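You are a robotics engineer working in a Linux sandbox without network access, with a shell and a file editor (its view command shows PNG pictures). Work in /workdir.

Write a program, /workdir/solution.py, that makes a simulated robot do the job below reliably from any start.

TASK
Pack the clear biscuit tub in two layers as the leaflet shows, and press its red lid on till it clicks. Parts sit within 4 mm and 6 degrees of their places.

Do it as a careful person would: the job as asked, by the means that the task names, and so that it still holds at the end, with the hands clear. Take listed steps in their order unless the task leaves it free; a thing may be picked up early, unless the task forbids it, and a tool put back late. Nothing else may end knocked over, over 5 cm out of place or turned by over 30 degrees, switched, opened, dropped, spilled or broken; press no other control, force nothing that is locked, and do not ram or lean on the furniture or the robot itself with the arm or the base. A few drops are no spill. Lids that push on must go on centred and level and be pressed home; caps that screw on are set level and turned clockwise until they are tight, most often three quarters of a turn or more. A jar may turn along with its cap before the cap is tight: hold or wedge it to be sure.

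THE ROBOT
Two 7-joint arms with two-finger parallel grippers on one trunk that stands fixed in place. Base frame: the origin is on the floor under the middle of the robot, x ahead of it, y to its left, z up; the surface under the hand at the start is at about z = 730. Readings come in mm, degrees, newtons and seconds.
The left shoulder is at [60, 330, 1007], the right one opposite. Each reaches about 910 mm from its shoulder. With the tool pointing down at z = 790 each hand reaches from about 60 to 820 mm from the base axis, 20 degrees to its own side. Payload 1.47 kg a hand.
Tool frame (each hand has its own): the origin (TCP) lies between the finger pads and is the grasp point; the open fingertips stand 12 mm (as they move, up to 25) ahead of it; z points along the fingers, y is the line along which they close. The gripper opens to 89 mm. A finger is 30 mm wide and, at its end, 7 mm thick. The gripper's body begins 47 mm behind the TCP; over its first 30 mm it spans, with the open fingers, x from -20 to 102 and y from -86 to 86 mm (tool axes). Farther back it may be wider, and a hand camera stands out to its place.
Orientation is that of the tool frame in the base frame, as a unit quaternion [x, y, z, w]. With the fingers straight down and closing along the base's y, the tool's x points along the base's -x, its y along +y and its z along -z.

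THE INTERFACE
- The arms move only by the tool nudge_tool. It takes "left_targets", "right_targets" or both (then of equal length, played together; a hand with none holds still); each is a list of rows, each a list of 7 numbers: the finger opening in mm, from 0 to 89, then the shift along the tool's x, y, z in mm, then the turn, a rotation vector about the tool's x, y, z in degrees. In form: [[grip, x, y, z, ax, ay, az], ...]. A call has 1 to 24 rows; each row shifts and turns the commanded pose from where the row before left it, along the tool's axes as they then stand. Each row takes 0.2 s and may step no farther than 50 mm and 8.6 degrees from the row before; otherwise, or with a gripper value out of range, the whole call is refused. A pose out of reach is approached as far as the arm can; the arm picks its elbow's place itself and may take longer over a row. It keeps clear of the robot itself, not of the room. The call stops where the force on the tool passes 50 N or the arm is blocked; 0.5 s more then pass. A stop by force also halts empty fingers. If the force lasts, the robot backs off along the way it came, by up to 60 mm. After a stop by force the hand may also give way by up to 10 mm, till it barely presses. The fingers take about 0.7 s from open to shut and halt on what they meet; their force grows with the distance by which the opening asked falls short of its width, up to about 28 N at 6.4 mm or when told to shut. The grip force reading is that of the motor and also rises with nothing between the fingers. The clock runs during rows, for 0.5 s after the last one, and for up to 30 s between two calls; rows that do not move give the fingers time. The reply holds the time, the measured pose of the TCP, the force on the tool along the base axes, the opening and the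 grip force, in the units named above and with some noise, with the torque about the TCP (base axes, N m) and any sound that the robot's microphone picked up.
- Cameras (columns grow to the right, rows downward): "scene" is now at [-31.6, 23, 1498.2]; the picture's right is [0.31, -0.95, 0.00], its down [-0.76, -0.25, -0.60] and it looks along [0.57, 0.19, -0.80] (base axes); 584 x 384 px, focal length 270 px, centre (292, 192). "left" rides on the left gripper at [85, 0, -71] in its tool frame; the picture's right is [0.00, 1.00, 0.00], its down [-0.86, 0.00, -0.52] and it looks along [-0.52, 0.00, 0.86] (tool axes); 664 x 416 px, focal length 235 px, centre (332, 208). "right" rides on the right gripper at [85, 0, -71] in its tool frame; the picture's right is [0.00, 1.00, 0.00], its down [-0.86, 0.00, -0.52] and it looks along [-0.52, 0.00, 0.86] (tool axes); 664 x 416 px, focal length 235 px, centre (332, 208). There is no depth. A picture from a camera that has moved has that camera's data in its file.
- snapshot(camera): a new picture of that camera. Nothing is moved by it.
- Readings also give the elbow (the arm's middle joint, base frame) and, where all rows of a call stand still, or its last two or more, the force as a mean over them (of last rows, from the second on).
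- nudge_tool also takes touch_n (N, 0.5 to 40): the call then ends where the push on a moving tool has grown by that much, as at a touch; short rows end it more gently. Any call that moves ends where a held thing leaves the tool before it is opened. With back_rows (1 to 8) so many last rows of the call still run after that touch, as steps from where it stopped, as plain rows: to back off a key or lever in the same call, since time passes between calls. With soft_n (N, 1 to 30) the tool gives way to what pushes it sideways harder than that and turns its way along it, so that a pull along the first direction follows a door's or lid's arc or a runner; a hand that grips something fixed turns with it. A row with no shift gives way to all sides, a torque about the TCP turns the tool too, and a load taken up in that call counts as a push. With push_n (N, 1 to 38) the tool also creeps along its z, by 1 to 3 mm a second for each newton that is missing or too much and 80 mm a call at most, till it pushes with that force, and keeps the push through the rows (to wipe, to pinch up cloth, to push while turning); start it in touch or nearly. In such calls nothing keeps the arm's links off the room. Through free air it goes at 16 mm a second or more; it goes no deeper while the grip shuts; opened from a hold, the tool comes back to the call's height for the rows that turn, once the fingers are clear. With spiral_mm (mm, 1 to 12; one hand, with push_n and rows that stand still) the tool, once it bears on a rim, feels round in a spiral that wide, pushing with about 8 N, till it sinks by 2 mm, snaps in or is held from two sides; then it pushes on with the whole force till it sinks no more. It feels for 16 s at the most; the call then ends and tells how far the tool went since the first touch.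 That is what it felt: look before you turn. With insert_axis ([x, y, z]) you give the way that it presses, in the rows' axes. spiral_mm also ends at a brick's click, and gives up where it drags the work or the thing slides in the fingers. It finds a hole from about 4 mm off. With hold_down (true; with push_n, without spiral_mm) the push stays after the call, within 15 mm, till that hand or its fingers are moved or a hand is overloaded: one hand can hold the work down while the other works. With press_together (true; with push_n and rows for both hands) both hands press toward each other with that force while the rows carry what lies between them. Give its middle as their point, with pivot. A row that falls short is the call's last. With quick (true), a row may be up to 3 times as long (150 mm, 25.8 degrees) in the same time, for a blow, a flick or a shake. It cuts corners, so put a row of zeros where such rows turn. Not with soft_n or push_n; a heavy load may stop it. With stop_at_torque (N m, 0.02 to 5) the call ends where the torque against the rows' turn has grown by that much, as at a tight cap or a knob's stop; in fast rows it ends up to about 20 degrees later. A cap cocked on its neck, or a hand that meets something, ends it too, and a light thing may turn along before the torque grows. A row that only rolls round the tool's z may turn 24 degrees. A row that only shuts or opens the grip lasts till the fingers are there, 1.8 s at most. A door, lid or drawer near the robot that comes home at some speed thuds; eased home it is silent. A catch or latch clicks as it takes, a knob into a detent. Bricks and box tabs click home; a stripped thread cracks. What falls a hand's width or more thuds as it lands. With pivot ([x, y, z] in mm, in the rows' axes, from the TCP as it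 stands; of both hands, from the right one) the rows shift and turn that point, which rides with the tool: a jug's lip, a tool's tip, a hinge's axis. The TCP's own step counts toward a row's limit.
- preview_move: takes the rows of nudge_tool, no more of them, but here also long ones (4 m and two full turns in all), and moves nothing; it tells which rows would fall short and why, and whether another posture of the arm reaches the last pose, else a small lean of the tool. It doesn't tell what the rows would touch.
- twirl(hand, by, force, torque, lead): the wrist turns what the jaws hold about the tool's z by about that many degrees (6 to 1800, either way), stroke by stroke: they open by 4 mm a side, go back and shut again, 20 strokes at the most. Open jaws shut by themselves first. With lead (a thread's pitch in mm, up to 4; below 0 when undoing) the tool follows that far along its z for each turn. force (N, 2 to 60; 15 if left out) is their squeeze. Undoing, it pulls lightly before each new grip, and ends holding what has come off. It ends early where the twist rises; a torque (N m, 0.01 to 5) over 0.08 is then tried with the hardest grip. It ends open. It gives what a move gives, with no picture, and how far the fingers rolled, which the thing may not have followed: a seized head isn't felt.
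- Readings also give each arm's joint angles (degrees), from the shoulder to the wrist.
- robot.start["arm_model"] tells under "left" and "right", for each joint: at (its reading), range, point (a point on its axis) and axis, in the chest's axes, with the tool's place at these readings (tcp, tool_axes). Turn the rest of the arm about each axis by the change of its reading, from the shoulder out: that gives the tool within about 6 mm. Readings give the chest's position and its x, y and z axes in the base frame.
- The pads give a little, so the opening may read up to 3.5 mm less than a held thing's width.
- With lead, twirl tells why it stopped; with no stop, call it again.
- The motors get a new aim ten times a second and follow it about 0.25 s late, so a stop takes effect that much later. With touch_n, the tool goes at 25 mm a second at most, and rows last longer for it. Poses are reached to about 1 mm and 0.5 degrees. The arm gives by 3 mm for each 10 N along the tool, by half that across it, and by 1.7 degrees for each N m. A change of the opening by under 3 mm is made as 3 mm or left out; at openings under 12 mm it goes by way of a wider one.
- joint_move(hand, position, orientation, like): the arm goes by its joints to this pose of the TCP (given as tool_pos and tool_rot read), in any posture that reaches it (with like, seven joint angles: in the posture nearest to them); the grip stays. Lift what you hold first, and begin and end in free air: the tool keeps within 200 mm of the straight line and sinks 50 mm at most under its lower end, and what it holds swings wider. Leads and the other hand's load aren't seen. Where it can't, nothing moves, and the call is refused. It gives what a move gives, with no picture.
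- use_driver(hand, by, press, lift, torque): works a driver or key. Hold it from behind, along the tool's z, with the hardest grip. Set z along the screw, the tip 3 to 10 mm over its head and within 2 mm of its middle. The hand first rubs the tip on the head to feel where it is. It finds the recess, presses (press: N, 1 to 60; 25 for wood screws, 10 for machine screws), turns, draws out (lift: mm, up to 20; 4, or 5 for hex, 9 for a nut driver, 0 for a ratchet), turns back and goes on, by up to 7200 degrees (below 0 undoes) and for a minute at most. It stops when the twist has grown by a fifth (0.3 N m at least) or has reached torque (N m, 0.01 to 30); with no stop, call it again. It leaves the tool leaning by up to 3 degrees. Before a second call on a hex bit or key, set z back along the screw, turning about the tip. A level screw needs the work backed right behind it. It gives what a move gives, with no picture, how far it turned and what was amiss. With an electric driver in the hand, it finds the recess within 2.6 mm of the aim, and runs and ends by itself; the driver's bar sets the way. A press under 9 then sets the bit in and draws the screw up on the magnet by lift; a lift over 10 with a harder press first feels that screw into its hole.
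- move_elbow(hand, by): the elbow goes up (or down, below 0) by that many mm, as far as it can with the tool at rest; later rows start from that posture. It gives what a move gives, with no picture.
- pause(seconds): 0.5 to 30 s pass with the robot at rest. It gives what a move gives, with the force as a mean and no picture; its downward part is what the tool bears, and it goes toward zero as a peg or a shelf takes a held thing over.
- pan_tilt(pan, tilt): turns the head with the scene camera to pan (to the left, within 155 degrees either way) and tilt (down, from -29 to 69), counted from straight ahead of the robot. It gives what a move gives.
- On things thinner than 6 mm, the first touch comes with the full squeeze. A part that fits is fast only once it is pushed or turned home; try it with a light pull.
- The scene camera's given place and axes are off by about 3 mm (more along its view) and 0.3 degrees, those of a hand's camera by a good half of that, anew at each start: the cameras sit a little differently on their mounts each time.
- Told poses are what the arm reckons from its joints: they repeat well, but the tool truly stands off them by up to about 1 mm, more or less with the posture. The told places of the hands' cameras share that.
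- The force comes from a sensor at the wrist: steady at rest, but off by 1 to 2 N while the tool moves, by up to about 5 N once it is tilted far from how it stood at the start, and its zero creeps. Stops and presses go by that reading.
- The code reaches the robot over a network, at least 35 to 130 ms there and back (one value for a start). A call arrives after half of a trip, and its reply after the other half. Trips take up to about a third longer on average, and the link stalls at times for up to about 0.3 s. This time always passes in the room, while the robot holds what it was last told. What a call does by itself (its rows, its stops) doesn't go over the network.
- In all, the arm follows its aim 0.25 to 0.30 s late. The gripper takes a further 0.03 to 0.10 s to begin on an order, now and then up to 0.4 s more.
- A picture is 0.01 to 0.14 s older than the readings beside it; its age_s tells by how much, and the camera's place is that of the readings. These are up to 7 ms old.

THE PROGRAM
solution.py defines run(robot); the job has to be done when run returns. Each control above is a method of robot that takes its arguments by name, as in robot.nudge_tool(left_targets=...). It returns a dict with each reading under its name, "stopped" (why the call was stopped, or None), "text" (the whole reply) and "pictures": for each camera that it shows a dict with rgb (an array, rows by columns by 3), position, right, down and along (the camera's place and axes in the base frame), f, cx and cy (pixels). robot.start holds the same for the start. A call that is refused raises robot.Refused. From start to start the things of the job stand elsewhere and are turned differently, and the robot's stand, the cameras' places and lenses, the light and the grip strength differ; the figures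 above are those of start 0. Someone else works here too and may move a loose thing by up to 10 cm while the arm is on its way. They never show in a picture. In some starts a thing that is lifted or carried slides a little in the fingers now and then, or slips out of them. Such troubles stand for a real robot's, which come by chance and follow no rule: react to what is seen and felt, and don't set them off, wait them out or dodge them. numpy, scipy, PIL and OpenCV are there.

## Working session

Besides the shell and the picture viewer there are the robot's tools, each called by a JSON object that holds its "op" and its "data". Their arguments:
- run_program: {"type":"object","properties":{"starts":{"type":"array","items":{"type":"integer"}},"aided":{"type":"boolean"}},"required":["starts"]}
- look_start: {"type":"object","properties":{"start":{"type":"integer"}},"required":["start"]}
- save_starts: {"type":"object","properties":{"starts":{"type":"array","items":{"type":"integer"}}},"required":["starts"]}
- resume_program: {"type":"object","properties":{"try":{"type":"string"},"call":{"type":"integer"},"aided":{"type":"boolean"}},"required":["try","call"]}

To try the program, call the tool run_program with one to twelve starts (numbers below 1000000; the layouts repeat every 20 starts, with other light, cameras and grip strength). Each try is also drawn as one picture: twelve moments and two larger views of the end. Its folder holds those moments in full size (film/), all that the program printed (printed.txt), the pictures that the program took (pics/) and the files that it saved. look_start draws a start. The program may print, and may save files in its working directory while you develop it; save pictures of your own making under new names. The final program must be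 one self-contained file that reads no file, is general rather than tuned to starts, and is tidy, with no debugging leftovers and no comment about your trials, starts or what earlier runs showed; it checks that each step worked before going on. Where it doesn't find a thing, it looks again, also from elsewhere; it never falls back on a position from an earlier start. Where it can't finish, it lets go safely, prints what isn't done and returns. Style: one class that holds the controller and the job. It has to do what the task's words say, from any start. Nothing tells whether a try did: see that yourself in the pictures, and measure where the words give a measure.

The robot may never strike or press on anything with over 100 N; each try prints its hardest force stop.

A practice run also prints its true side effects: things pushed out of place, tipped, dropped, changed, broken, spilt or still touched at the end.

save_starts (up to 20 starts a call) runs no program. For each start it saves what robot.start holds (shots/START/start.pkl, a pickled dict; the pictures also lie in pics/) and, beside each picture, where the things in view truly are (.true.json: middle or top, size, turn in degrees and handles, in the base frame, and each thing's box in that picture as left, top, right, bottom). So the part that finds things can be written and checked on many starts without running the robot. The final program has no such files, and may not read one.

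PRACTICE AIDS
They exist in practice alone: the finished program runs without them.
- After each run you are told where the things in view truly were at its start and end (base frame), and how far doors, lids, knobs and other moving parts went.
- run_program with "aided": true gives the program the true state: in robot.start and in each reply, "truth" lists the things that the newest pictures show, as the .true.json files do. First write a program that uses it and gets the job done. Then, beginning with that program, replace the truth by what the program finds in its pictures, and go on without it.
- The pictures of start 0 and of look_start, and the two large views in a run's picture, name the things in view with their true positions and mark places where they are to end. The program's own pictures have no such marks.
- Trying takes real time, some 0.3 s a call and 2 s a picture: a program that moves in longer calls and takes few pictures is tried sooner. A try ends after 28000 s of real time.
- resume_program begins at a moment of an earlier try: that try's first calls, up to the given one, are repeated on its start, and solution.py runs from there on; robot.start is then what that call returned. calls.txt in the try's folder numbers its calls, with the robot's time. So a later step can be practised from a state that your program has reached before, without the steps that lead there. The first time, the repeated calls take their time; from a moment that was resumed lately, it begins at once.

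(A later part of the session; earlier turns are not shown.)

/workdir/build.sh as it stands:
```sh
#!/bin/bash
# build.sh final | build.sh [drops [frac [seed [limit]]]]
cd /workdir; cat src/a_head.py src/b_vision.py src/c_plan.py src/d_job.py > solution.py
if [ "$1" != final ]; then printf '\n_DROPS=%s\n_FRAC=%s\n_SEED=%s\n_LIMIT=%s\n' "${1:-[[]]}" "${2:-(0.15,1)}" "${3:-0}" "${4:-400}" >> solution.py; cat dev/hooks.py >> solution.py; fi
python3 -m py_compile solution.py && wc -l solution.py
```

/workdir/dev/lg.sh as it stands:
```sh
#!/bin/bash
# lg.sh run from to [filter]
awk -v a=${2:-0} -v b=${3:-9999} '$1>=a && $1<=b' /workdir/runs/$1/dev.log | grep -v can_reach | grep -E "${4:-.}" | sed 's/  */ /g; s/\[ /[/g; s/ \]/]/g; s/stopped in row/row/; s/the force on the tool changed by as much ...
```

{"op": "run_program", "data": {"starts": [13,0,6,17], "aided": true}}

```text
start 13: the program ran to its end; ended at 873 s after 566 calls; force stops 0; side effects: none; picture: runs/036_start13/film.png
truly, at the start (base frame, mm): biscuit tub middle [752.0, 153.0, 761.0], turned 94.0 degrees; well insert middle [612.0, 410.0, 744.0], turned -92.0 degrees; ribbed insert middle [754.0, 381.0, 741.0], turned -92.0 degrees; pineapple biscuit middle [636.0, -13.0, 745.0], turned 85.0 degrees; pineapple biscuit middle [630.0, -71.0, 745.0], turned 125.0 degrees; pineapple biscuit middle [625.0, -130.0, 745.0], turned 165.0 degrees; pineapple biscuit middle [577.0, -7.0, 745.0], turned -155.0 degrees; pineapple biscuit middle [572.0, -66.0, 745.0], turned -115.0 degrees; pineapple biscuit middle [567.0, -125.0, 745.0], turned -75.0 degrees; cheese stick middle [581.0, 240.0, 741.0], turned -78.0 degrees; cheese stick middle [587.0, 193.0, 741.0], turned -87.0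 degrees; cheese stick middle [592.0, 147.0, 741.0], turned -80.0 degrees; cheese stick middle [598.0, 100.0, 741.0], turned -89.0 degrees; tub lid middle [760.0, -55.0, 747.0], turned -90.0 degrees; biscuit sheet middle [601.0, -69.0, 734.0], turned -95.0 degrees; cheese stick sheet middle [590.0, 170.0, 734.0], turned -83.0 degrees
truly, at the end (base frame, mm): biscuit tub middle [752.0, 151.0, 761.0], turned 94.0 degrees; well insert middle [753.0, 152.0, 748.0], turned 93.0 degrees; ribbed insert middle [752.0, 150.0, 774.0], turned -87.0 degrees; tub lid middle [752.0, 151.0, 803.0], turned -86.0 degrees; measuring cup middle [510.0, 637.0, 750.0], turned -84.0 degrees; chilled dough roll middle [587.0, -545.0, 759.0], turned 90.0 degrees; saucer middle [587.0, -545.0, 736.0], turned 90.0 degrees; measuring cup middle [465.0, 733.0, 750.0], turned -96.0 degrees; six-sided end ring middle [585.0, -430.0, 738.0], turned -90.0 degrees; measuring cup middle [637.0, 635.0, 750.0], turned -90.0 degrees; measuring cup middle [592.0, 732.0, 750.0], turned -102.0 degrees; plunger knob middle [672.0, -430.0, 744.0], turned 90.0 degrees; barrel cap middle [650.0, -335.0, 737.0], turned 90.0 degrees; press stand middle [715.0, -610.0, 749.0], turned -90.0 degrees
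T 17 Trouble: the well insert isn't where it was.
OFF biscuit [-5.  0.] T 116 Trouble: the pineapple biscuit slipped out of the fingers.
T 252 Trouble: the pineapple biscuit slipped out of the fingers.
OFF ribs [ 0. 26.] T 325 Trouble: the tub isn't where it was.
OFF stick [-20.   0.] T 366 Trouble: the tub isn't where it was.
T 406 Trouble: the cheese stick slipped out of the fingers.
OFF lid [-10.   0.] T 523 Trouble: the tub isn't where it was.
The tub is packed and its lid has clicked.
calls 566 pics 133 real 641 robot 872.6 click True

start 0: the program ran to its end; ended at 564 s after 357 calls; force stops 0; side effects: none; picture: runs/036_start0/film.png
truly, at the start (base frame, mm): biscuit tub middle [633.0, 88.0, 761.0], turned -94.0 degrees; well insert middle [490.0, 411.0, 744.0], turned 70.0 degrees; ribbed insert middle [660.0, 334.0, 741.0], turned -90.0 degrees; pineapple biscuit middle [545.0, -61.0, 745.0], turned 90.0 degrees; pineapple biscuit middle [546.0, -120.0, 745.0], turned 130.0 degrees; pineapple biscuit middle [546.0, -179.0, 745.0], turned 170.0 degrees; pineapple biscuit middle [487.0, -61.0, 745.0], turned -150.0 degrees; pineapple biscuit middle [487.0, -120.0, 745.0], turned -110.0 degrees; pineapple biscuit middle [487.0, -179.0, 745.0], turned -70.0 degrees; cheese stick middle [496.0, 229.0, 741.0], turned -95.0 degrees; cheese stick middle [488.0, 183.0, 741.0], turned -104.0 degrees; cheese stick middle [480.0, 136.0, 741.0], turned -97.0 degrees; cheese stick middle [472.0, 90.0, 741.0], turned -106.0 degrees; tub lid middle [660.0, -105.0, 747.0], turned -90.0 degrees; cheese stick sheet middle [484.0, 159.0, 734.0], turned -100.0 degrees; biscuit sheet middle [516.0, -120.0, 734.0], turned -90.0 degrees
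truly, at the end (base frame, mm): biscuit tub middle [633.0, 89.0, 761.0], turned -94.0 degrees; well insert middle [633.0, 88.0, 748.0], turned 86.0 degrees; ribbed insert middle [633.0, 89.0, 774.0], turned -94.0 degrees; cheese stick middle [631.0, 64.0, 773.0], turned -94.0 degrees; cheese stick middle [638.0, 144.0, 773.0], turned -94.0 degrees; cheese stick middle [635.0, 111.0, 773.0], turned -94.0 degrees; cheese stick middle [629.0, 32.0, 773.0], turned -94.0 degrees; tub lid middle [633.0, 89.0, 803.0], turned -94.0 degrees; measuring cup middle [409.0, 587.0, 750.0], turned -84.0 degrees; chilled dough roll middle [487.0, -595.0, 759.0], turned 90.0 degrees; six-sided end ring middle [485.0, -480.0, 738.0], turned -90.0 degrees; measuring cup middle [537.0, 585.0, 750.0], turned -90.0 degrees; saucer middle [487.0, -595.0, 736.0], turned 90.0 degrees; measuring cup middle [365.0, 683.0, 750.0], turned -96.0 degrees; measuring cup middle [492.0, 682.0, 750.0], turned -102.0 degrees; plunger knob middle [572.0, -480.0, 744.0], turned 90.0 degrees
T 73 Trouble: the pineapple biscuit slipped out of the fingers.
OFF biscuit [-17.   7.] T 117 Trouble: the tub isn't where it was.
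OFF ribs [-19.   0.] T 170 Trouble: the tub isn't where it was.
OFF stick [ 8. -8.] T 232 Trouble: the tub isn't where it was.
OFF lid [-11.   0.] T 314 Trouble: the tub isn't where it was.
The tub is packed and its lid has clicked.
calls 357 pics 94 real 419 robot 564.4 click True

start 6: the program ran to its end; ended at 482 s after 329 calls; force stops 0; side effects: none; picture: runs/036_start6/film.png
truly, at the start (base frame, mm): biscuit tub middle [623.0, 71.0, 761.0], turned -79.0 degrees; well insert middle [510.0, 300.0, 744.0], turned -86.0 degrees; ribbed insert middle [654.0, 302.0, 741.0], turned -84.0 degrees; pineapple biscuit middle [525.0, -134.0, 745.0], turned 86.0 degrees; pineapple biscuit middle [520.0, -193.0, 745.0], turned 126.0 degrees; pineapple biscuit middle [516.0, -252.0, 745.0], turned 166.0 degrees; pineapple biscuit middle [466.0, -130.0, 745.0], turned -154.0 degrees; pineapple biscuit middle [462.0, -188.0, 745.0], turned -114.0 degrees; pineapple biscuit middle [457.0, -247.0, 745.0], turned -74.0 degrees; cheese stick middle [480.0, 106.0, 741.0], turned -83.0 degrees; cheese stick middle [482.0, 59.0, 741.0], turned -92.0 degrees; cheese stick middle [484.0, 12.0, 741.0], turned -85.0 degrees; cheese stick middle [486.0, -35.0, 741.0], turned -94.0 degrees; tub lid middle [668.0, -287.0, 747.0], turned 79.0 degrees; biscuit sheet middle [491.0, -191.0, 734.0], turned -94.0 degrees; cheese stick sheet middle [483.0, 36.0, 734.0], turned -88.0 degrees
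truly, at the end (base frame, mm): biscuit tub middle [624.0, 71.0, 761.0], turned -78.0 degrees; well insert middle [624.0, 69.0, 748.0], turned -78.0 degrees; ribbed insert middle [624.0, 70.0, 774.0], turned -78.0 degrees; cheese stick middle [613.0, 124.0, 773.0], turned -78.0 degrees; cheese stick middle [620.0, 92.0, 773.0], turned -79.0 degrees; cheese stick middle [635.0, 14.0, 773.0], turned -78.0 degrees; cheese stick middle [628.0, 46.0, 773.0], turned -79.0 degrees; tub lid middle [624.0, 71.0, 803.0], turned 102.0 degrees; measuring cup middle [409.0, 537.0, 750.0], turned -84.0 degrees; measuring cup middle [365.0, 633.0, 750.0], turned -96.0 degrees; six-sided end ring middle [485.0, -530.0, 738.0], turned -90.0 degrees; measuring cup middle [537.0, 535.0, 750.0], turned -90.0 degrees; chilled dough roll middle [487.0, -645.0, 759.0], turned 90.0 degrees; measuring cup middle [492.0, 632.0, 750.0], turned -102.0 degrees; saucer middle [487.0, -645.0, 736.0], turned 90.0 degrees; plunger knob middle [572.0, -530.0, 744.0], turned 90.0 degrees
T 50 Trouble: the pineapple biscuit isn't where it was.
OFF biscuit [ -0. -24.] T 83 Trouble: the tub isn't where it was.
OFF ribs [-26.   2.] T 166 Trouble: the tub isn't where it was.
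T 205 Trouble: the cheese stick slipped out of the fingers.
OFF stick [-5.  0.] OFF lid [-23.   0.] T 295 Trouble: the tub isn't where it was.
The tub is packed and its lid has clicked.
calls 329 pics 90 real 364 robot 481.9 click True

start 17: the program ran to its end; ended at 507 s after 344 calls; force stops 0; side effects: none; picture: runs/036_start17/film.png
truly, at the start (base frame, mm): biscuit tub middle [627.0, 125.0, 761.0], turned -75.0 degrees; well insert middle [513.0, 341.0, 744.0], turned -94.0 degrees; ribbed insert middle [652.0, 344.0, 741.0], turned -87.0 degrees; pineapple biscuit middle [532.0, -85.0, 745.0], turned 91.0 degrees; pineapple biscuit middle [533.0, -144.0, 745.0], turned 131.0 degrees; pineapple biscuit middle [534.0, -203.0, 745.0], turned 171.0 degrees; pineapple biscuit middle [473.0, -86.0, 745.0], turned -149.0 degrees; pineapple biscuit middle [474.0, -145.0, 745.0], turned -109.0 degrees; pineapple biscuit middle [476.0, -204.0, 745.0], turned -69.0 degrees; cheese stick middle [476.0, 206.0, 741.0], turned -88.0 degrees; cheese stick middle [473.0, 159.0, 741.0], turned -97.0 degrees; cheese stick middle [471.0, 112.0, 741.0], turned -90.0 degrees; cheese stick middle [468.0, 65.0, 741.0], turned -99.0 degrees; tub lid middle [660.0, -105.0, 747.0], turned -90.0 degrees; cheese stick sheet middle [472.0, 135.0, 734.0], turned -93.0 degrees; biscuit sheet middle [504.0, -145.0, 734.0], turned -89.0 degrees
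truly, at the end (base frame, mm): biscuit tub middle [627.0, 124.0, 761.0], turned -75.0 degrees; well insert middle [628.0, 123.0, 748.0], turned -74.0 degrees; ribbed insert middle [628.0, 124.0, 774.0], turned -75.0 degrees; cheese stick middle [614.0, 178.0, 773.0], turned -75.0 degrees; cheese stick middle [622.0, 146.0, 773.0], turned -75.0 degrees; cheese stick middle [634.0, 102.0, 773.0], turned -75.0 degrees; cheese stick middle [643.0, 69.0, 773.0], turned -75.0 degrees; tub lid middle [627.0, 124.0, 803.0], turned -75.0 degrees; measuring cup middle [410.0, 587.0, 750.0], turned -84.0 degrees; chilled dough roll middle [487.0, -595.0, 759.0], turned 90.0 degrees; six-sided end ring middle [485.0, -480.0, 738.0], turned -90.0 degrees; measuring cup middle [537.0, 585.0, 750.0], turned -90.0 degrees; saucer middle [487.0, -595.0, 736.0], turned 90.0 degrees; measuring cup middle [365.0, 683.0, 750.0], turned -96.0 degrees; measuring cup middle [492.0, 682.0, 750.0], turned -102.0 degrees; plunger knob middle [572.0, -480.0, 744.0], turned 90.0 degrees
OFF biscuit [-11.   0.] T 53 Trouble: the pineapple biscuit slipped out of the fingers.
OFF ribs [-9.  0.] OFF stick [-28.   1.] T 165 Trouble: the tub isn't where it was.
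OFF lid [0. 9.] T 303 Trouble: the tub isn't where it was.
The tub is packed and its lid has clicked.
calls 344 pics 87 real 381 robot 507.3 click True
```

```bash
cd /workdir && for s in 13 0 6 17; do echo == $s; grep -h 'DROP\|left the tool\|slipped' runs/036_start$s/dev.log | cut -c1-170; done; echo; grep -l 'left the tool' runs/0*/dev.log | while read f; do d=$(grep -c DROP $f); l=$(grep -c 'TROUBLE.*slipped' $f); [ $l -gt $d ] && echo "$f drops $d slips $l"; done
```

```text
== 13
115 DROP biscuit 1 11
116 TROUBLE the pineapple biscuit slipped out of the fingers
252   ! nudge_tool [674.9 263.4 836.6] F [-0.4, -0.2, 0.0] M [0.03, -0.05, 0.0] open 24.8 stopped in row 7 (left hand): the held thing left the tool; the commanded pose i
252 TROUBLE the pineapple biscuit slipped out of the fingers
405 DROP stick 0 8
406 TROUBLE the cheese stick slipped out of the fingers
== 0
72 DROP biscuit 1 10
73 TROUBLE the pineapple biscuit slipped out of the fingers
== 6
204 DROP stick 1 8
205 TROUBLE the cheese stick slipped out of the fingers
== 17
52 DROP biscuit 2 11
53 TROUBLE the pineapple biscuit slipped out of the fingers

runs/024_start110/dev.log drops 0 slips 1
runs/028_start6/dev.log drops 2 slips 3
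runs/029_start15/dev.log drops 2 slips 3
runs/029_start2/dev.log drops 2 slips 3
runs/029_start8/dev.log drops 2 slips 3
runs/033_start119/dev.log drops 0 slips 1
runs/035_start13/dev.log drops 0 slips 1
runs/036_start13/dev.log drops 2 slips 3
```

```bash
cd /workdir && dev/lg.sh 036_start13 100 300 | grep -v ' align \| lower \| fit \| snap ' | cut -c1-200 | head -90
```

```text
100 set_grip 25.0 -> 29.2 9.0
102 see_held [0.2 -1.5 29.9]
104 ! [721.3 194.7 770.] F [0.5, -0.6, 0.6] M [0.06, 0.04, 0.01] open 29.2 row 17 (left hand): touch
105 set_grip 33.5 -> 33.2 0.1
107 shows ('biscuit', 3, True)
108 choose_plan == biscuit [624.9 -130.4 733.9] left w28 take [45. 0. -11.] put [8.7 -0. -11.] cost 10.6 q [-8 62 49 58 -52 82 -146]
115 set_grip 25.0 -> 28.8 9.7
115 DROP biscuit 1 11
116 TROUBLE the pineapple biscuit slipped out of the fingers
118 shows ('biscuit', 0, True)
118 shows ('biscuit', 1, True)
118 shows ('biscuit', 2, True)
118 shows ('biscuit', 3, True)
118 inspect ('biscuit', {0, 1, 2, 3}, [array([567. , -124.7, 733.9])])
120 locate biscuit 1 [(567, -125, 734, 0.99)]
122 locate biscuit 1 [(565, -126, 734, 0.98)]
125 locate biscuit 1 [(567, -125, 734, 1.0)]
125 fallen biscuit [599.2 -101.8 736.9] y6.8 t0.0 ERR [0.2 0.2 6.9] tilt 166
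125 browning biscuit [599.2 -101.8 736.9] False 43
125 search ('biscuit', 0, [array([566.6, -125. , 733.9]), array([599.2, -101.8, 736.9])])
127 choose_plan == biscuit [599.2 -101.8 736.9] left w28 take [31.8 -0. -5.] put [-172. -0. -5.] cost 2.4 q [-132 49 122 128 -40 85 -114]
131 set_grip 25.0 -> 28.8 8.9
134 ! [612.2 406. 763.] F [0.2, -0.3, 0.1] M [0.05, 0.0, -0.01] open 28.8 row 19 (left hand): touch
135 set_grip 33.5 -> 33.6 0.1
136 set_down [-171.9 0.1 -5.] q [-24 27 20 105 -19 51 14]
139 locate biscuit 0 []
141 locate biscuit 0 []
143 locate biscuit 0 []
143 fallen biscuit [614.8 407.7 730.5] y-41.3 t0.0 ERR [1.8 -1.3 4.5] tilt 166
143 browning biscuit [614.8 407.7 730.5] False 11
143 search ('biscuit', 0, [array([566.6, -125. , 733.9]), array([614.8, 407.7, 730.5])])
147 set_grip 24.0 -> 28.8 10.9
152 set_grip 33.5 -> 33.6 0.2
153 set_down [108. -58.1 0.] q [-21 78 -31 47 -96 -96 52]
156 unfold [-74.9 40.4 103.9 111.5 -35.7 86.7 -141.1]
158 locate biscuit 0 []
160 locate biscuit 0 []
162 locate biscuit 0 []
162 fallen biscuit [615.4 385.3 732.] y69.5 t0.0 ERR [1.4 -0.7 2.] tilt 180
162 browning biscuit [615.4 385.3 732.] False 42
162 search ('biscuit', 0, [array([566.6, -125. , 733.9]), array([615.4, 385.3, 732.])])
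163 choose_plan == biscuit [615.4 385.3 732.] left w28 take [34.5 -0. 0.] put [-172. -0. 0.] cost 0.9 q [-64 44 84 105 -45 75 -139]
169 set_grip 25.0 -> 28.8 9.4
172 ! [611.1 408.2 762.7] F [0.1, -0.3, 0.3] M [0.04, 0.03, -0.01] open 28.8 row 19 (left hand): touch
173 set_grip 33.5 -> 32.8 0.1
174 set_down [-172. 0. 0.] q [-44 33 42 105 -27 53 18]
177 locate biscuit 0 []
179 locate biscuit 0 []
181 locate biscuit 0 []
181 fallen biscuit [614.2 408.8 730.3] y50.6 t0.0 ERR [2.2 -0.2 0.3] tilt 180
181 browning biscuit [614.2 408.8 730.3] False 25
181 search ('biscuit', 0, [array([566.6, -125. , 733.9]), array([614.2, 408.8, 730.3])])
185 set_grip 24.0 -> 28.8 10.6
188 ! [607.3 428.8 756.4] F [0.3, -0.7, 0.9] M [0.06, -0.02, 0.02] open 28.8 row 17 (left hand): touch
189 set_grip 33.5 -> 33.6 0.2
190 set_down [108. -58.1 0.] q [-86 80 75 103 -21 54 -87]
193 unfold [-74.6 39.8 103.2 111.1 -34.9 86.7 -141.5]
195 locate biscuit 0 []
197 locate biscuit 0 []
199 locate biscuit 0 []
199 fallen biscuit [609.3 403.7 734.4] y33.9 t0.0 ERR [-0.7 -1.3 7.4] tilt 84
199 browning biscuit [609.3 403.7 734.4] False -71
199 search ('biscuit', 0, [array([566.6, -125. , 733.9]), array([609.3, 403.7, 734.4])])
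200 choose_plan == biscuit [609.3 403.7 734.4] left w28 take [108.9 -0. 0.] put [18. -0. 0.] cost 0.5 q [-64 43 84 105 -45 74 -140]
204 set_grip 25.0 -> 28.8 9.0
206 ! [612.6 407.6 764.6] F [-0.2, -0.2, 0.4] M [0.05, -0.05, -0.01] open 28.8 row 17 (left hand): touch
207 set_grip 33.5 -> 34.0 0.0
208 set_down [18. 0.1 -0.] q [-62 50 68 103 -52 65 -138]
210 locate biscuit 0 []
212 locate biscuit 0 []
214 locate biscuit 0 []
214 fallen biscuit [614.4 407.7 732.4] y-41.6 t0.0 ERR [2.4 -1.3 5.4] tilt 84
214 browning biscuit [614.4 407.7 732.4] False -173
214 search ('biscuit', 0, [array([566.6, -125. , 733.9]), array([614.4, 407.7, 732.4])])
218 set_grip 24.0 -> 28.4 10.9
221 ! [607.9 428.5 756.3] F [-0.1, -0.7, 0.4] M [0.0, -0.02, 0.03] open 28.4 row 17 (left hand): touch
222 set_grip 33.5 -> 33.6 0.0
223 set_down [108. -58.1 0.] q [-86 78 75 104 -19 53 -88]
226 unfold [-74.5 40. 103.4 111.2 -35.5 86.9 -141.]
228 locate biscuit 1 [(611, 411, 734, 0.77)]
228 search ('biscuit', 0, [array([566.6, -125. , 733.9]), array([611.4, 411.3, 733.9])])
229 choose_plan == biscuit [566.6 -125. 733.9] left w28 take [0. 0. -11.] put [8.7 -0. -11.] cost 10.0 q [-65 48 76 99 -49 74 -140]
236 set_grip 25.0 -> 28.8 10.6
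238 see_held [-0.7 1.5 30.]
240 ! [726.3 102.8 770.1] F [0.2, -0.5, 0.6] M [0.06, -0.01, -0.01] open 28.8 row 17 (left hand): touch
241 set_grip 33.5 -> 32.8 0.2
243 shows ('biscuit', 4, True)
244 choose_plan == biscuit [611.4 411.3 733.9] left w28 take [25. 5. 0.] put [3.3 5. -0.] cost 0.3 q [-14 69 63 59 -50 72 -136]
251 set_grip 25.0 -> 28.8 8.2
252 ! [674.9 263.4 836.6] F [-0.4, -0.2, 0.0] M [0.03, -0.05, 0.0] open 24.8 row 7 (left hand): the held thing left the tool; the commanded pose is now the measured one 
```

```bash
cd /workdir && ./build.sh final && grep -c '_G\.\|truth\|open(' solution.py; awk 'length>120' solution.py | wc -l; python3 -m pyflakes solution.py 2>/dev/null; grep -n 'print(' solution.py; cp solution.py dev/final_v5.py
```

```text
1424 solution.py
0
0
874:            print(f'The {self.hand} arm keeps its posture: {trouble}')
1380:                print(f'Trouble: {trouble}.')
1411:            print('The tub is packed and its lid has clicked.')
1414:            print(f'Not done: {trouble}. Not in place: {", ".join(undone) or "nothing"}. The lid is not pressed home.')
1420:            print(f'The hand is not clear: {trouble}.')
```

{"op": "run_program", "data": {"starts": [512,513,514,515,516,517,518,519,520,521,522,523]}}

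```text
start 512: the program ran to its end; ended at 378 s after 266 calls; force stops 0; side effects: none; picture: runs/037_start512/film.png
truly, at the start (base frame, mm): biscuit tub middle [734.0, 189.0, 761.0], turned -80.0 degrees; well insert middle [577.0, 434.0, 744.0], turned 107.0 degrees; ribbed insert middle [730.0, 403.0, 741.0], turned -95.0 degrees; pineapple biscuit middle [624.0, -27.0, 745.0], turned 92.0 degrees; pineapple biscuit middle [627.0, -86.0, 745.0], turned 132.0 degrees; pineapple biscuit middle [629.0, -145.0, 745.0], turned 172.0 degrees; pineapple biscuit middle [566.0, -29.0, 745.0], turned -148.0 degrees; pineapple biscuit middle [568.0, -88.0, 745.0], turned -108.0 degrees; pineapple biscuit middle [570.0, -147.0, 745.0], turned -68.0 degrees; cheese stick middle [576.0, 223.0, 741.0], turned -85.0 degrees; cheese stick middle [576.0, 176.0, 741.0], turned -94.0 degrees; cheese stick middle [576.0, 129.0, 741.0], turned -87.0 degrees; cheese stick middle [577.0, 82.0, 741.0], turned -96.0 degrees; tub lid middle [752.0, -44.0, 747.0], turned -93.0 degrees; biscuit sheet middle [597.0, -87.0, 734.0], turned -88.0 degrees; cheese stick sheet middle [576.0, 153.0, 734.0], turned -90.0 degrees
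truly, at the end (base frame, mm): biscuit tub middle [735.0, 186.0, 761.0], turned -80.0 degrees; well insert middle [736.0, 186.0, 748.0], turned 99.0 degrees; ribbed insert middle [736.0, 186.0, 774.0], turned 99.0 degrees; tub lid middle [735.0, 186.0, 803.0], turned -80.0 degrees; measuring cup middle [509.0, 637.0, 750.0], turned -84.0 degrees; chilled dough roll middle [587.0, -545.0, 759.0], turned 90.0 degrees; saucer middle [587.0, -545.0, 736.0], turned 90.0 degrees; measuring cup middle [464.0, 733.0, 750.0], turned -96.0 degrees; six-sided end ring middle [585.0, -430.0, 738.0], turned -90.0 degrees; measuring cup middle [637.0, 635.0, 750.0], turned -90.0 degrees; measuring cup middle [592.0, 732.0, 750.0], turned -102.0 degrees; plunger knob middle [672.0, -430.0, 744.0], turned 90.0 degrees; barrel cap middle [650.0, -335.0, 737.0], turned 90.0 degrees; press stand middle [715.0, -610.0, 749.0], turned -90.0 degrees
The tub is packed and its lid has clicked.

start 513: the program ran to its end; ended at 407 s after 279 calls; force stops 0; side effects: none; picture: runs/037_start513/film.png
truly, at the start (base frame, mm): biscuit tub middle [752.0, 153.0, 761.0], turned 94.0 degrees; well insert middle [612.0, 410.0, 744.0], turned -92.0 degrees; ribbed insert middle [754.0, 381.0, 741.0], turned -92.0 degrees; pineapple biscuit middle [636.0, -13.0, 745.0], turned 85.0 degrees; pineapple biscuit middle [630.0, -71.0, 745.0], turned 125.0 degrees; pineapple biscuit middle [625.0, -130.0, 745.0], turned 165.0 degrees; pineapple biscuit middle [577.0, -7.0, 745.0], turned -155.0 degrees; pineapple biscuit middle [572.0, -66.0, 745.0], turned -115.0 degrees; pineapple biscuit middle [567.0, -125.0, 745.0], turned -75.0 degrees; cheese stick middle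 [581.0, 240.0, 741.0], turned -78.0 degrees; cheese stick middle [587.0, 193.0, 741.0], turned -87.0 degrees; cheese stick middle [592.0, 147.0, 741.0], turned -80.0 degrees; cheese stick middle [598.0, 100.0, 741.0], turned -89.0 degrees; tub lid middle [760.0, -55.0, 747.0], turned -90.0 degrees; biscuit sheet middle [601.0, -69.0, 734.0], turned -95.0 degrees; cheese stick sheet middle [590.0, 170.0, 734.0], turned -83.0 degrees
truly, at the end (base frame, mm): biscuit tub middle [753.0, 152.0, 761.0], turned 94.0 degrees; well insert middle [754.0, 151.0, 748.0], turned 94.0 degrees; ribbed insert middle [753.0, 152.0, 774.0], turned -86.0 degrees; tub lid middle [753.0, 151.0, 803.0], turned -86.0 degrees; measuring cup middle [510.0, 637.0, 750.0], turned -84.0 degrees; chilled dough roll middle [587.0, -545.0, 759.0], turned 90.0 degrees; saucer middle [587.0, -545.0, 736.0], turned 90.0 degrees; measuring cup middle [465.0, 733.0, 750.0], turned -96.0 degrees; six-sided end ring middle [585.0, -430.0, 738.0], turned -90.0 degrees; measuring cup middle [637.0, 635.0, 750.0], turned -90.0 degrees; measuring cup middle [592.0, 732.0, 750.0], turned -102.0 degrees; plunger knob middle [672.0, -430.0, 744.0], turned 90.0 degrees; barrel cap middle [650.0, -335.0, 737.0], turned 90.0 degrees; press stand middle [715.0, -610.0, 749.0], turned -90.0 degrees
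Trouble: the pineapple biscuit isn't where it was.
The tub is packed and its lid has clicked.

start 514: the program ran to its end; ended at 396 s after 252 calls; force stops 0; side effects: none; picture: runs/037_start514/film.png
truly, at the start (base frame, mm): biscuit tub middle [629.0, -7.0, 761.0], turned -78.0 degrees; well insert middle [494.0, 265.0, 744.0], turned -94.0 degrees; ribbed insert middle [633.0, 225.0, 741.0], turned -88.0 degrees; pineapple biscuit middle [547.0, -155.0, 745.0], turned 88.0 degrees; pineapple biscuit middle [545.0, -214.0, 745.0], turned 128.0 degrees; pineapple biscuit middle [543.0, -273.0, 745.0], turned 168.0 degrees; pineapple biscuit middle [488.0, -154.0, 745.0], turned -152.0 degrees; pineapple biscuit middle [486.0, -213.0, 745.0], turned -112.0 degrees; pineapple biscuit middle [485.0, -272.0, 745.0], turned -72.0 degrees; cheese stick middle [486.0, 70.0, 741.0], turned -86.0 degrees; cheese stick middle [485.0, 23.0, 741.0], turned -95.0 degrees; cheese stick middle [485.0, -24.0, 741.0], turned -88.0 degrees; cheese stick middle [484.0, -71.0, 741.0], turned -97.0 degrees; tub lid middle [660.0, -205.0, 747.0], turned -90.0 degrees; biscuit sheet middle [516.0, -214.0, 734.0], turned -92.0 degrees; measuring cup middle [537.0, 485.0, 750.0], turned -90.0 degrees
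truly, at the end (base frame, mm): biscuit tub middle [630.0, -8.0, 761.0], turned -78.0 degrees; well insert middle [630.0, -8.0, 748.0], turned -79.0 degrees; ribbed insert middle [631.0, -7.0, 774.0], turned -78.0 degrees; cheese stick middle [619.0, 47.0, 773.0], turned -79.0 degrees; cheese stick middle [626.0, 14.0, 773.0], turned -78.0 degrees; cheese stick middle [635.0, -30.0, 773.0], turned -78.0 degrees; cheese stick middle [642.0, -62.0, 773.0], turned -78.0 degrees; tub lid middle [630.0, -7.0, 803.0], turned -78.0 degrees; measuring cup middle [409.0, 487.0, 750.0], turned -84.0 degrees; measuring cup middle [365.0, 583.0, 750.0], turned -96.0 degrees; measuring cup middle [492.0, 582.0, 750.0], turned -102.0 degrees; six-sided end ring middle [485.0, -580.0, 738.0], turned -90.0 degrees; measuring cup middle [537.0, 485.0, 750.0], turned -90.0 degrees; barrel cap middle [550.0, -485.0, 737.0], turned 90.0 degrees; chilled dough roll middle [487.0, -695.0, 759.0], turned 90.0 degrees; plunger knob middle [572.0, -580.0, 744.0], turned 90.0 degrees
Trouble: the pineapple biscuit isn't where it was.
The tub is packed and its lid has clicked.

start 515: the program ran to its end; ended at 361 s after 243 calls; force stops 0; side effects: none; picture: runs/037_start515/film.png
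truly, at the start (base frame, mm): biscuit tub middle [575.0, 63.0, 761.0], turned -86.0 degrees; well insert middle [443.0, 260.0, 744.0], turned -100.0 degrees; ribbed insert middle [591.0, 306.0, 741.0], turned -93.0 degrees; pineapple biscuit middle [475.0, -138.0, 745.0], turned 87.0 degrees; pineapple biscuit middle [472.0, -197.0, 745.0], turned 127.0 degrees; pineapple biscuit middle [469.0, -256.0, 745.0], turned 167.0 degrees; pineapple biscuit middle [416.0, -135.0, 745.0], turned -153.0 degrees; pineapple biscuit middle [413.0, -194.0, 745.0], turned -113.0 degrees; pineapple biscuit middle [410.0, -253.0, 745.0], turned -73.0 degrees; cheese stick middle [450.0, 93.0, 741.0], turned -87.0 degrees; cheese stick middle [448.0, 46.0, 741.0], turned -96.0 degrees; cheese stick middle [446.0, -1.0, 741.0], turned -89.0 degrees; cheese stick middle [444.0, -48.0, 741.0], turned -98.0 degrees; tub lid middle [596.0, -145.0, 747.0], turned -92.0 degrees; biscuit sheet middle [442.0, -196.0, 734.0], turned -93.0 degrees; cheese stick sheet middle [447.0, 23.0, 734.0], turned -92.0 degrees
truly, at the end (base frame, mm): biscuit tub middle [576.0, 64.0, 761.0], turned -86.0 degrees; well insert middle [576.0, 63.0, 748.0], turned -86.0 degrees; ribbed insert middle [576.0, 63.0, 774.0], turned -87.0 degrees; cheese stick middle [573.0, 119.0, 773.0], turned -87.0 degrees; cheese stick middle [575.0, 85.0, 773.0], turned -87.0 degrees; cheese stick middle [579.0, 7.0, 773.0], turned -87.0 degrees; cheese stick middle [577.0, 39.0, 773.0], turned -87.0 degrees; tub lid middle [576.0, 65.0, 803.0], turned -86.0 degrees; measuring cup middle [359.0, 537.0, 750.0], turned -84.0 degrees; measuring cup middle [487.0, 535.0, 750.0], turned -90.0 degrees; six-sided end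 ring middle [435.0, -530.0, 738.0], turned -90.0 degrees; chilled dough roll middle [437.0, -645.0, 759.0], turned 90.0 degrees; measuring cup middle [442.0, 632.0, 750.0], turned -102.0 degrees; measuring cup middle [315.0, 633.0, 750.0], turned -96.0 degrees; plunger knob middle [522.0, -530.0, 744.0], turned 90.0 degrees; barrel cap middle [500.0, -435.0, 737.0], turned 90.0 degrees
The tub is packed and its lid has clicked.

start 516: the program ran to its end; ended at 385 s after 253 calls; force stops 0; side effects: none; picture: runs/037_start516/film.png
truly, at the start (base frame, mm): biscuit tub middle [640.0, 84.0, 761.0], turned -97.0 degrees; well insert middle [483.0, 304.0, 744.0], turned -109.0 degrees; ribbed insert middle [644.0, 296.0, 741.0], turned -101.0 degrees; pineapple biscuit middle [545.0, -135.0, 745.0], turned 89.0 degrees; pineapple biscuit middle [543.0, -194.0, 745.0], turned 129.0 degrees; pineapple biscuit middle [542.0, -253.0, 745.0], turned 169.0 degrees; pineapple biscuit middle [486.0, -134.0, 745.0], turned -151.0 degrees; pineapple biscuit middle [485.0, -193.0, 745.0], turned -111.0 degrees; pineapple biscuit middle [483.0, -252.0, 745.0], turned -71.0 degrees; cheese stick middle [465.0, 156.0, 741.0], turned -82.0 degrees; cheese stick middle [467.0, 109.0, 741.0], turned -91.0 degrees; cheese stick middle [470.0, 62.0, 741.0], turned -84.0 degrees; cheese stick middle [473.0, 15.0, 741.0], turned -93.0 degrees; tub lid middle [658.0, -167.0, 747.0], turned -89.0 degrees; cheese stick sheet middle [469.0, 85.0, 734.0], turned -87.0 degrees; biscuit sheet middle [514.0, -194.0, 734.0], turned -91.0 degrees
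truly, at the end (base frame, mm): biscuit tub middle [640.0, 84.0, 761.0], turned -97.0 degrees; well insert middle [641.0, 84.0, 748.0], turned -97.0 degrees; ribbed insert middle [640.0, 85.0, 774.0], turned 83.0 degrees; cheese stick middle [638.0, 63.0, 773.0], turned -97.0 degrees; cheese stick middle [647.0, 140.0, 773.0], turned -97.0 degrees; cheese stick middle [643.0, 107.0, 773.0], turned -97.0 degrees; cheese stick middle [634.0, 29.0, 773.0], turned -97.0 degrees; tub lid middle [640.0, 84.0, 803.0], turned -97.0 degrees; measuring cup middle [409.0, 537.0, 750.0], turned -84.0 degrees; measuring cup middle [365.0, 633.0, 750.0], turned -96.0 degrees; six-sided end ring middle [485.0, -530.0, 738.0], turned -90.0 degrees; measuring cup middle [537.0, 535.0, 750.0], turned -90.0 degrees; chilled dough roll middle [487.0, -645.0, 759.0], turned 90.0 degrees; measuring cup middle [492.0, 632.0, 750.0], turned -102.0 degrees; saucer middle [487.0, -645.0, 736.0], turned 90.0 degrees; plunger knob middle [572.0, -530.0, 744.0], turned 90.0 degrees
Trouble: the pineapple biscuit isn't where it was.
The tub is packed and its lid has clicked.

start 517: the program ran to its end; ended at 395 s after 258 calls; force stops 0; side effects: none; picture: runs/037_start517/film.png
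truly, at the start (base frame, mm): biscuit tub middle [627.0, 125.0, 761.0], turned -75.0 degrees; well insert middle [513.0, 341.0, 744.0], turned -94.0 degrees; ribbed insert middle [652.0, 344.0, 741.0], turned -87.0 degrees; pineapple biscuit middle [532.0, -85.0, 745.0], turned 91.0 degrees; pineapple biscuit middle [533.0, -144.0, 745.0], turned 131.0 degrees; pineapple biscuit middle [534.0, -203.0, 745.0], turned 171.0 degrees; pineapple biscuit middle [473.0, -86.0, 745.0], turned -149.0 degrees; pineapple biscuit middle [474.0, -145.0, 745.0], turned -109.0 degrees; pineapple biscuit middle [476.0, -204.0, 745.0], turned -69.0 degrees; cheese stick middle [476.0, 206.0, 741.0], turned -88.0 degrees; cheese stick middle [473.0, 159.0, 741.0], turned -97.0 degrees; cheese stick middle [471.0, 112.0, 741.0], turned -90.0 degrees; cheese stick middle [468.0, 65.0, 741.0], turned -99.0 degrees; tub lid middle [660.0, -105.0, 747.0], turned -90.0 degrees; biscuit sheet middle [504.0, -145.0, 734.0], turned -89.0 degrees; cheese stick sheet middle [472.0, 135.0, 734.0], turned -93.0 degrees
truly, at the end (base frame, mm): biscuit tub middle [627.0, 126.0, 761.0], turned -74.0 degrees; well insert middle [629.0, 125.0, 748.0], turned -74.0 degrees; ribbed insert middle [628.0, 125.0, 774.0], turned -74.0 degrees; cheese stick middle [613.0, 179.0, 773.0], turned -74.0 degrees; cheese stick middle [622.0, 147.0, 773.0], turned -74.0 degrees; cheese stick middle [634.0, 103.0, 773.0], turned -74.0 degrees; cheese stick middle [643.0, 70.0, 773.0], turned -74.0 degrees; tub lid middle [628.0, 126.0, 803.0], turned -74.0 degrees; measuring cup middle [410.0, 587.0, 750.0], turned -84.0 degrees; chilled dough roll middle [487.0, -595.0, 759.0], turned 90.0 degrees; six-sided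 end ring middle [485.0, -480.0, 738.0], turned -90.0 degrees; measuring cup middle [537.0, 585.0, 750.0], turned -90.0 degrees; saucer middle [487.0, -595.0, 736.0], turned 90.0 degrees; measuring cup middle [365.0, 683.0, 750.0], turned -96.0 degrees; measuring cup middle [492.0, 682.0, 750.0], turned -102.0 degrees; plunger knob middle [572.0, -480.0, 744.0], turned 90.0 degrees
Trouble: the pineapple biscuit isn't where it was.
The tub is packed and its lid has clicked.

start 518: the program ran to its end; ended at 368 s after 249 calls; force stops 0; side effects: none; picture: runs/037_start518/film.png
truly, at the start (base frame, mm): biscuit tub middle [595.0, 20.0, 761.0], turned -84.0 degrees; well insert middle [436.0, 247.0, 744.0], turned -171.0 degrees; ribbed insert middle [603.0, 212.0, 741.0], turned -93.0 degrees; pineapple biscuit middle [486.0, -136.0, 745.0], turned 88.0 degrees; pineapple biscuit middle [483.0, -195.0, 745.0], turned 128.0 degrees; pineapple biscuit middle [481.0, -254.0, 745.0], turned 168.0 degrees; pineapple biscuit middle [427.0, -134.0, 745.0], turned -152.0 degrees; pineapple biscuit middle [425.0, -192.0, 745.0], turned -112.0 degrees; pineapple biscuit middle [422.0, -251.0, 745.0], turned -72.0 degrees; cheese stick middle [451.0, 97.0, 741.0], turned -86.0 degrees; cheese stick middle [450.0, 50.0, 741.0], turned -95.0 degrees; cheese stick middle [449.0, 3.0, 741.0], turned -88.0 degrees; cheese stick middle [449.0, -44.0, 741.0], turned -97.0 degrees; tub lid middle [603.0, -227.0, 747.0], turned -93.0 degrees; cheese stick sheet middle [450.0, 27.0, 734.0], turned -91.0 degrees; biscuit sheet middle [454.0, -194.0, 734.0], turned -92.0 degrees
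truly, at the end (base frame, mm): biscuit tub middle [595.0, 20.0, 761.0], turned -84.0 degrees; well insert middle [596.0, 19.0, 748.0], turned -84.0 degrees; ribbed insert middle [596.0, 19.0, 774.0], turned -84.0 degrees; cheese stick middle [591.0, 74.0, 773.0], turned -84.0 degrees; cheese stick middle [594.0, 42.0, 773.0], turned -84.0 degrees; cheese stick middle [598.0, -5.0, 773.0], turned -84.0 degrees; cheese stick middle [602.0, -36.0, 773.0], turned -84.0 degrees; tub lid middle [595.0, 20.0, 803.0], turned -84.0 degrees; measuring cup middle [359.0, 487.0, 750.0], turned -84.0 degrees; measuring cup middle [442.0, 582.0, 750.0], turned -102.0 degrees; measuring cup middle [487.0, 485.0, 750.0], turned -90.0 degrees; six-sided end ring middle [435.0, -580.0, 738.0], turned -90.0 degrees; measuring cup middle [315.0, 583.0, 750.0], turned -96.0 degrees; barrel cap middle [500.0, -485.0, 737.0], turned 90.0 degrees; plunger knob middle [522.0, -580.0, 744.0], turned 90.0 degrees; chilled dough roll middle [437.0, -695.0, 759.0], turned 90.0 degrees
The tub is packed and its lid has clicked.

start 519: the program ran to its end; ended at 384 s after 251 calls; force stops 0; side effects: none; picture: runs/037_start519/film.png
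truly, at the start (base frame, mm): biscuit tub middle [562.0, -62.0, 761.0], turned -92.0 degrees; well insert middle [448.0, 188.0, 744.0], turned -93.0 degrees; ribbed insert middle [584.0, 188.0, 741.0], turned -87.0 degrees; pineapple biscuit middle [463.0, -209.0, 745.0], turned 91.0 degrees; pineapple biscuit middle [463.0, -268.0, 745.0], turned 131.0 degrees; pineapple biscuit middle [464.0, -327.0, 745.0], turned 171.0 degrees; pineapple biscuit middle [404.0, -210.0, 745.0], turned -149.0 degrees; pineapple biscuit middle [405.0, -269.0, 745.0], turned -109.0 degrees; pineapple biscuit middle [405.0, -328.0, 745.0], turned -69.0 degrees; cheese stick middle [416.0, 53.0, 741.0], turned -77.0 degrees; cheese stick middle [422.0, 7.0, 741.0], turned -86.0 degrees; cheese stick middle [428.0, -40.0, 741.0], turned -79.0 degrees; cheese stick middle [435.0, -87.0, 741.0], turned -88.0 degrees; tub lid middle [616.0, -262.0, 747.0], turned -97.0 degrees; biscuit sheet middle [434.0, -269.0, 734.0], turned -89.0 degrees; cheese stick sheet middle [425.0, -17.0, 734.0], turned -82.0 degrees
truly, at the end (base frame, mm): biscuit tub middle [562.0, -62.0, 761.0], turned -92.0 degrees; well insert middle [562.0, -62.0, 748.0], turned -92.0 degrees; ribbed insert middle [562.0, -61.0, 774.0], turned -92.0 degrees; cheese stick middle [561.0, -85.0, 773.0], turned -93.0 degrees; cheese stick middle [564.0, -39.0, 773.0], turned -92.0 degrees; cheese stick middle [565.0, -6.0, 773.0], turned -92.0 degrees; cheese stick middle [560.0, -118.0, 773.0], turned -92.0 degrees; tub lid middle [562.0, -62.0, 803.0], turned -92.0 degrees; measuring cup middle [442.0, 532.0, 750.0], turned -102.0 degrees; measuring cup middle [315.0, 533.0, 750.0], turned -96.0 degrees; measuring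 cup middle [359.0, 437.0, 750.0], turned -84.0 degrees; measuring cup middle [487.0, 435.0, 750.0], turned -90.0 degrees; barrel cap middle [500.0, -535.0, 737.0], turned 90.0 degrees; six-sided end ring middle [435.0, -630.0, 738.0], turned -90.0 degrees; measuring cup middle [563.0, 540.0, 750.0], turned -78.0 degrees; plunger knob middle [522.0, -630.0, 744.0], turned 90.0 degrees
Trouble: the pineapple biscuit isn't where it was.
The tub is packed and its lid has clicked.

start 520: the program ran to its end; ended at 372 s after 234 calls; force stops 0; side effects: none; picture: runs/037_start520/film.png
truly, at the start (base frame, mm): biscuit tub middle [633.0, 88.0, 761.0], turned -94.0 degrees; well insert middle [490.0, 411.0, 744.0], turned 70.0 degrees; ribbed insert middle [660.0, 334.0, 741.0], turned -90.0 degrees; pineapple biscuit middle [545.0, -61.0, 745.0], turned 90.0 degrees; pineapple biscuit middle [546.0, -120.0, 745.0], turned 130.0 degrees; pineapple biscuit middle [546.0, -179.0, 745.0], turned 170.0 degrees; pineapple biscuit middle [487.0, -61.0, 745.0], turned -150.0 degrees; pineapple biscuit middle [487.0, -120.0, 745.0], turned -110.0 degrees; pineapple biscuit middle [487.0, -179.0, 745.0], turned -70.0 degrees; cheese stick middle [496.0, 229.0, 741.0], turned -95.0 degrees; cheese stick middle [488.0, 183.0, 741.0], turned -104.0 degrees; cheese stick middle [480.0, 136.0, 741.0], turned -97.0 degrees; cheese stick middle [472.0, 90.0, 741.0], turned -106.0 degrees; tub lid middle [660.0, -105.0, 747.0], turned -90.0 degrees; biscuit sheet middle [516.0, -120.0, 734.0], turned -90.0 degrees; cheese stick sheet middle [484.0, 159.0, 734.0], turned -100.0 degrees
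truly, at the end (base frame, mm): biscuit tub middle [633.0, 87.0, 761.0], turned -95.0 degrees; well insert middle [634.0, 88.0, 748.0], turned 85.0 degrees; ribbed insert middle [633.0, 86.0, 774.0], turned -95.0 degrees; cheese stick middle [631.0, 63.0, 773.0], turned -95.0 degrees; cheese stick middle [638.0, 142.0, 773.0], turned -95.0 degrees; cheese stick middle [635.0, 109.0, 773.0], turned -95.0 degrees; cheese stick middle [628.0, 30.0, 773.0], turned -96.0 degrees; tub lid middle [633.0, 87.0, 803.0], turned -95.0 degrees; measuring cup middle [409.0, 587.0, 750.0], turned -84.0 degrees; chilled dough roll middle [487.0, -595.0, 759.0], turned 90.0 degrees; six-sided end ring middle [485.0, -480.0, 738.0], turned -90.0 degrees; measuring cup middle [537.0, 585.0, 750.0], turned -90.0 degrees; saucer middle [487.0, -595.0, 736.0], turned 90.0 degrees; measuring cup middle [365.0, 683.0, 750.0], turned -96.0 degrees; measuring cup middle [492.0, 682.0, 750.0], turned -102.0 degrees; plunger knob middle [572.0, -480.0, 744.0], turned 90.0 degrees
The tub is packed and its lid has clicked.

start 521: the program ran to its end; ended at 377 s after 244 calls; force stops 0; side effects: none; picture: runs/037_start521/film.png
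truly, at the start (base frame, mm): biscuit tub middle [563.0, 7.0, 761.0], turned -94.0 degrees; well insert middle [451.0, 213.0, 744.0], turned 72.0 degrees; ribbed insert middle [607.0, 212.0, 741.0], turned 85.0 degrees; pineapple biscuit middle [470.0, -209.0, 745.0], turned 90.0 degrees; pineapple biscuit middle [470.0, -268.0, 745.0], turned 130.0 degrees; pineapple biscuit middle [471.0, -327.0, 745.0], turned 170.0 degrees; pineapple biscuit middle [411.0, -209.0, 745.0], turned -150.0 degrees; pineapple biscuit middle [411.0, -268.0, 745.0], turned -110.0 degrees; pineapple biscuit middle [412.0, -327.0, 745.0], turned -70.0 degrees; cheese stick middle [428.0, 53.0, 741.0], turned -84.0 degrees; cheese stick middle [429.0, 6.0, 741.0], turned -93.0 degrees; cheese stick middle [429.0, -41.0, 741.0], turned -86.0 degrees; cheese stick middle [430.0, -88.0, 741.0], turned -95.0 degrees; tub lid middle [586.0, -254.0, 747.0], turned -88.0 degrees; cheese stick sheet middle [429.0, -18.0, 734.0], turned -89.0 degrees; biscuit sheet middle [441.0, -268.0, 734.0], turned -90.0 degrees
truly, at the end (base frame, mm): biscuit tub middle [564.0, 7.0, 761.0], turned -94.0 degrees; well insert middle [564.0, 6.0, 748.0], turned 86.0 degrees; ribbed insert middle [564.0, 8.0, 774.0], turned 86.0 degrees; cheese stick middle [567.0, 63.0, 773.0], turned -94.0 degrees; cheese stick middle [566.0, 30.0, 773.0], turned -94.0 degrees; cheese stick middle [560.0, -48.0, 773.0], turned -94.0 degrees; cheese stick middle [563.0, -15.0, 773.0], turned -94.0 degrees; tub lid middle [564.0, 7.0, 803.0], turned -94.0 degrees; measuring cup middle [442.0, 532.0, 750.0], turned -102.0 degrees; measuring cup middle [315.0, 533.0, 750.0], turned -96.0 degrees; measuring cup middle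 [359.0, 437.0, 750.0], turned -84.0 degrees; measuring cup middle [487.0, 435.0, 750.0], turned -90.0 degrees; barrel cap middle [500.0, -535.0, 737.0], turned 90.0 degrees; six-sided end ring middle [435.0, -630.0, 738.0], turned -90.0 degrees; measuring cup middle [563.0, 540.0, 750.0], turned -78.0 degrees; plunger knob middle [522.0, -630.0, 744.0], turned 90.0 degrees
The tub is packed and its lid has clicked.

start 522: the program ran to its end; ended at 355 s after 236 calls; force stops 0; side effects: none; picture: runs/037_start522/film.png
truly, at the start (base frame, mm): biscuit tub middle [627.0, 113.0, 761.0], turned 93.0 degrees; well insert middle [484.0, 310.0, 744.0], turned -92.0 degrees; ribbed insert middle [637.0, 340.0, 741.0], turned -104.0 degrees; pineapple biscuit middle [542.0, -80.0, 745.0], turned 88.0 degrees; pineapple biscuit middle [540.0, -139.0, 745.0], turned 128.0 degrees; pineapple biscuit middle [539.0, -198.0, 745.0], turned 168.0 degrees; pineapple biscuit middle [483.0, -78.0, 745.0], turned -152.0 degrees; pineapple biscuit middle [482.0, -137.0, 745.0], turned -112.0 degrees; pineapple biscuit middle [480.0, -196.0, 745.0], turned -72.0 degrees; cheese stick middle [488.0, 178.0, 741.0], turned -81.0 degrees; cheese stick middle [491.0, 131.0, 741.0], turned -90.0 degrees; cheese stick middle [494.0, 85.0, 741.0], turned -83.0 degrees; cheese stick middle [497.0, 38.0, 741.0], turned -92.0 degrees; tub lid middle [660.0, -105.0, 747.0], turned -90.0 degrees; biscuit sheet middle [511.0, -138.0, 734.0], turned -92.0 degrees; cheese stick sheet middle [493.0, 108.0, 734.0], turned -86.0 degrees
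truly, at the end (base frame, mm): biscuit tub middle [628.0, 113.0, 761.0], turned 93.0 degrees; well insert middle [629.0, 113.0, 748.0], turned -87.0 degrees; ribbed insert middle [628.0, 113.0, 774.0], turned 93.0 degrees; cheese stick middle [625.0, 169.0, 773.0], turned -87.0 degrees; cheese stick middle [627.0, 135.0, 773.0], turned -88.0 degrees; cheese stick middle [629.0, 89.0, 773.0], turned -87.0 degrees; cheese stick middle [631.0, 56.0, 773.0], turned -88.0 degrees; tub lid middle [628.0, 113.0, 803.0], turned -87.0 degrees; measuring cup middle [409.0, 587.0, 750.0], turned -84.0 degrees; chilled dough roll middle [487.0, -595.0, 759.0], turned 90.0 degrees; six-sided end ring middle [485.0, -480.0, 738.0], turned -90.0 degrees; measuring cup middle [537.0, 585.0, 750.0], turned -90.0 degrees; saucer middle [487.0, -595.0, 736.0], turned 90.0 degrees; measuring cup middle [365.0, 683.0, 750.0], turned -96.0 degrees; measuring cup middle [492.0, 682.0, 750.0], turned -102.0 degrees; plunger knob middle [572.0, -480.0, 744.0], turned 90.0 degrees
The tub is packed and its lid has clicked.

start 523: the program ran to its end; ended at 368 s after 255 calls; force stops 0; side effects: none; picture: runs/037_start523/film.png
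truly, at the start (base frame, mm): biscuit tub middle [688.0, 97.0, 761.0], turned -86.0 degrees; well insert middle [541.0, 280.0, 744.0], turned -179.0 degrees; ribbed insert middle [696.0, 288.0, 741.0], turned -90.0 degrees; pineapple biscuit middle [584.0, -87.0, 745.0], turned 89.0 degrees; pineapple biscuit middle [583.0, -146.0, 745.0], turned 129.0 degrees; pineapple biscuit middle [581.0, -205.0, 745.0], turned 169.0 degrees; pineapple biscuit middle [526.0, -86.0, 745.0], turned -151.0 degrees; pineapple biscuit middle [524.0, -145.0, 745.0], turned -111.0 degrees; pineapple biscuit middle [523.0, -204.0, 745.0], turned -71.0 degrees; cheese stick middle [533.0, 154.0, 741.0], turned -86.0 degrees; cheese stick middle [532.0, 107.0, 741.0], turned -95.0 degrees; cheese stick middle [531.0, 60.0, 741.0], turned -88.0 degrees; cheese stick middle [530.0, 13.0, 741.0], turned -97.0 degrees; tub lid middle [704.0, -172.0, 747.0], turned -93.0 degrees; biscuit sheet middle [553.0, -145.0, 734.0], turned -91.0 degrees; cheese stick sheet middle [532.0, 83.0, 734.0], turned -91.0 degrees
truly, at the end (base frame, mm): biscuit tub middle [689.0, 96.0, 761.0], turned -86.0 degrees; well insert middle [689.0, 96.0, 748.0], turned -86.0 degrees; ribbed insert middle [690.0, 97.0, 774.0], turned -86.0 degrees; cheese stick middle [685.0, 153.0, 773.0], turned -86.0 degrees; cheese stick middle [687.0, 119.0, 773.0], turned -86.0 degrees; cheese stick middle [693.0, 41.0, 773.0], turned -86.0 degrees; cheese stick middle [691.0, 72.0, 773.0], turned -86.0 degrees; tub lid middle [689.0, 96.0, 803.0], turned -86.0 degrees; measuring cup middle [460.0, 537.0, 750.0], turned -84.0 degrees; six-sided end ring middle [535.0, -530.0, 738.0], turned -90.0 degrees; chilled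 dough roll middle [537.0, -645.0, 759.0], turned 90.0 degrees; measuring cup middle [542.0, 632.0, 750.0], turned -102.0 degrees; measuring cup middle [587.0, 535.0, 750.0], turned -90.0 degrees; saucer middle [537.0, -645.0, 736.0], turned 90.0 degrees; plunger knob middle [622.0, -530.0, 744.0], turned 90.0 degrees; barrel cap middle [600.0, -435.0, 737.0], turned 90.0 degrees
The tub is packed and its lid has clicked.
```

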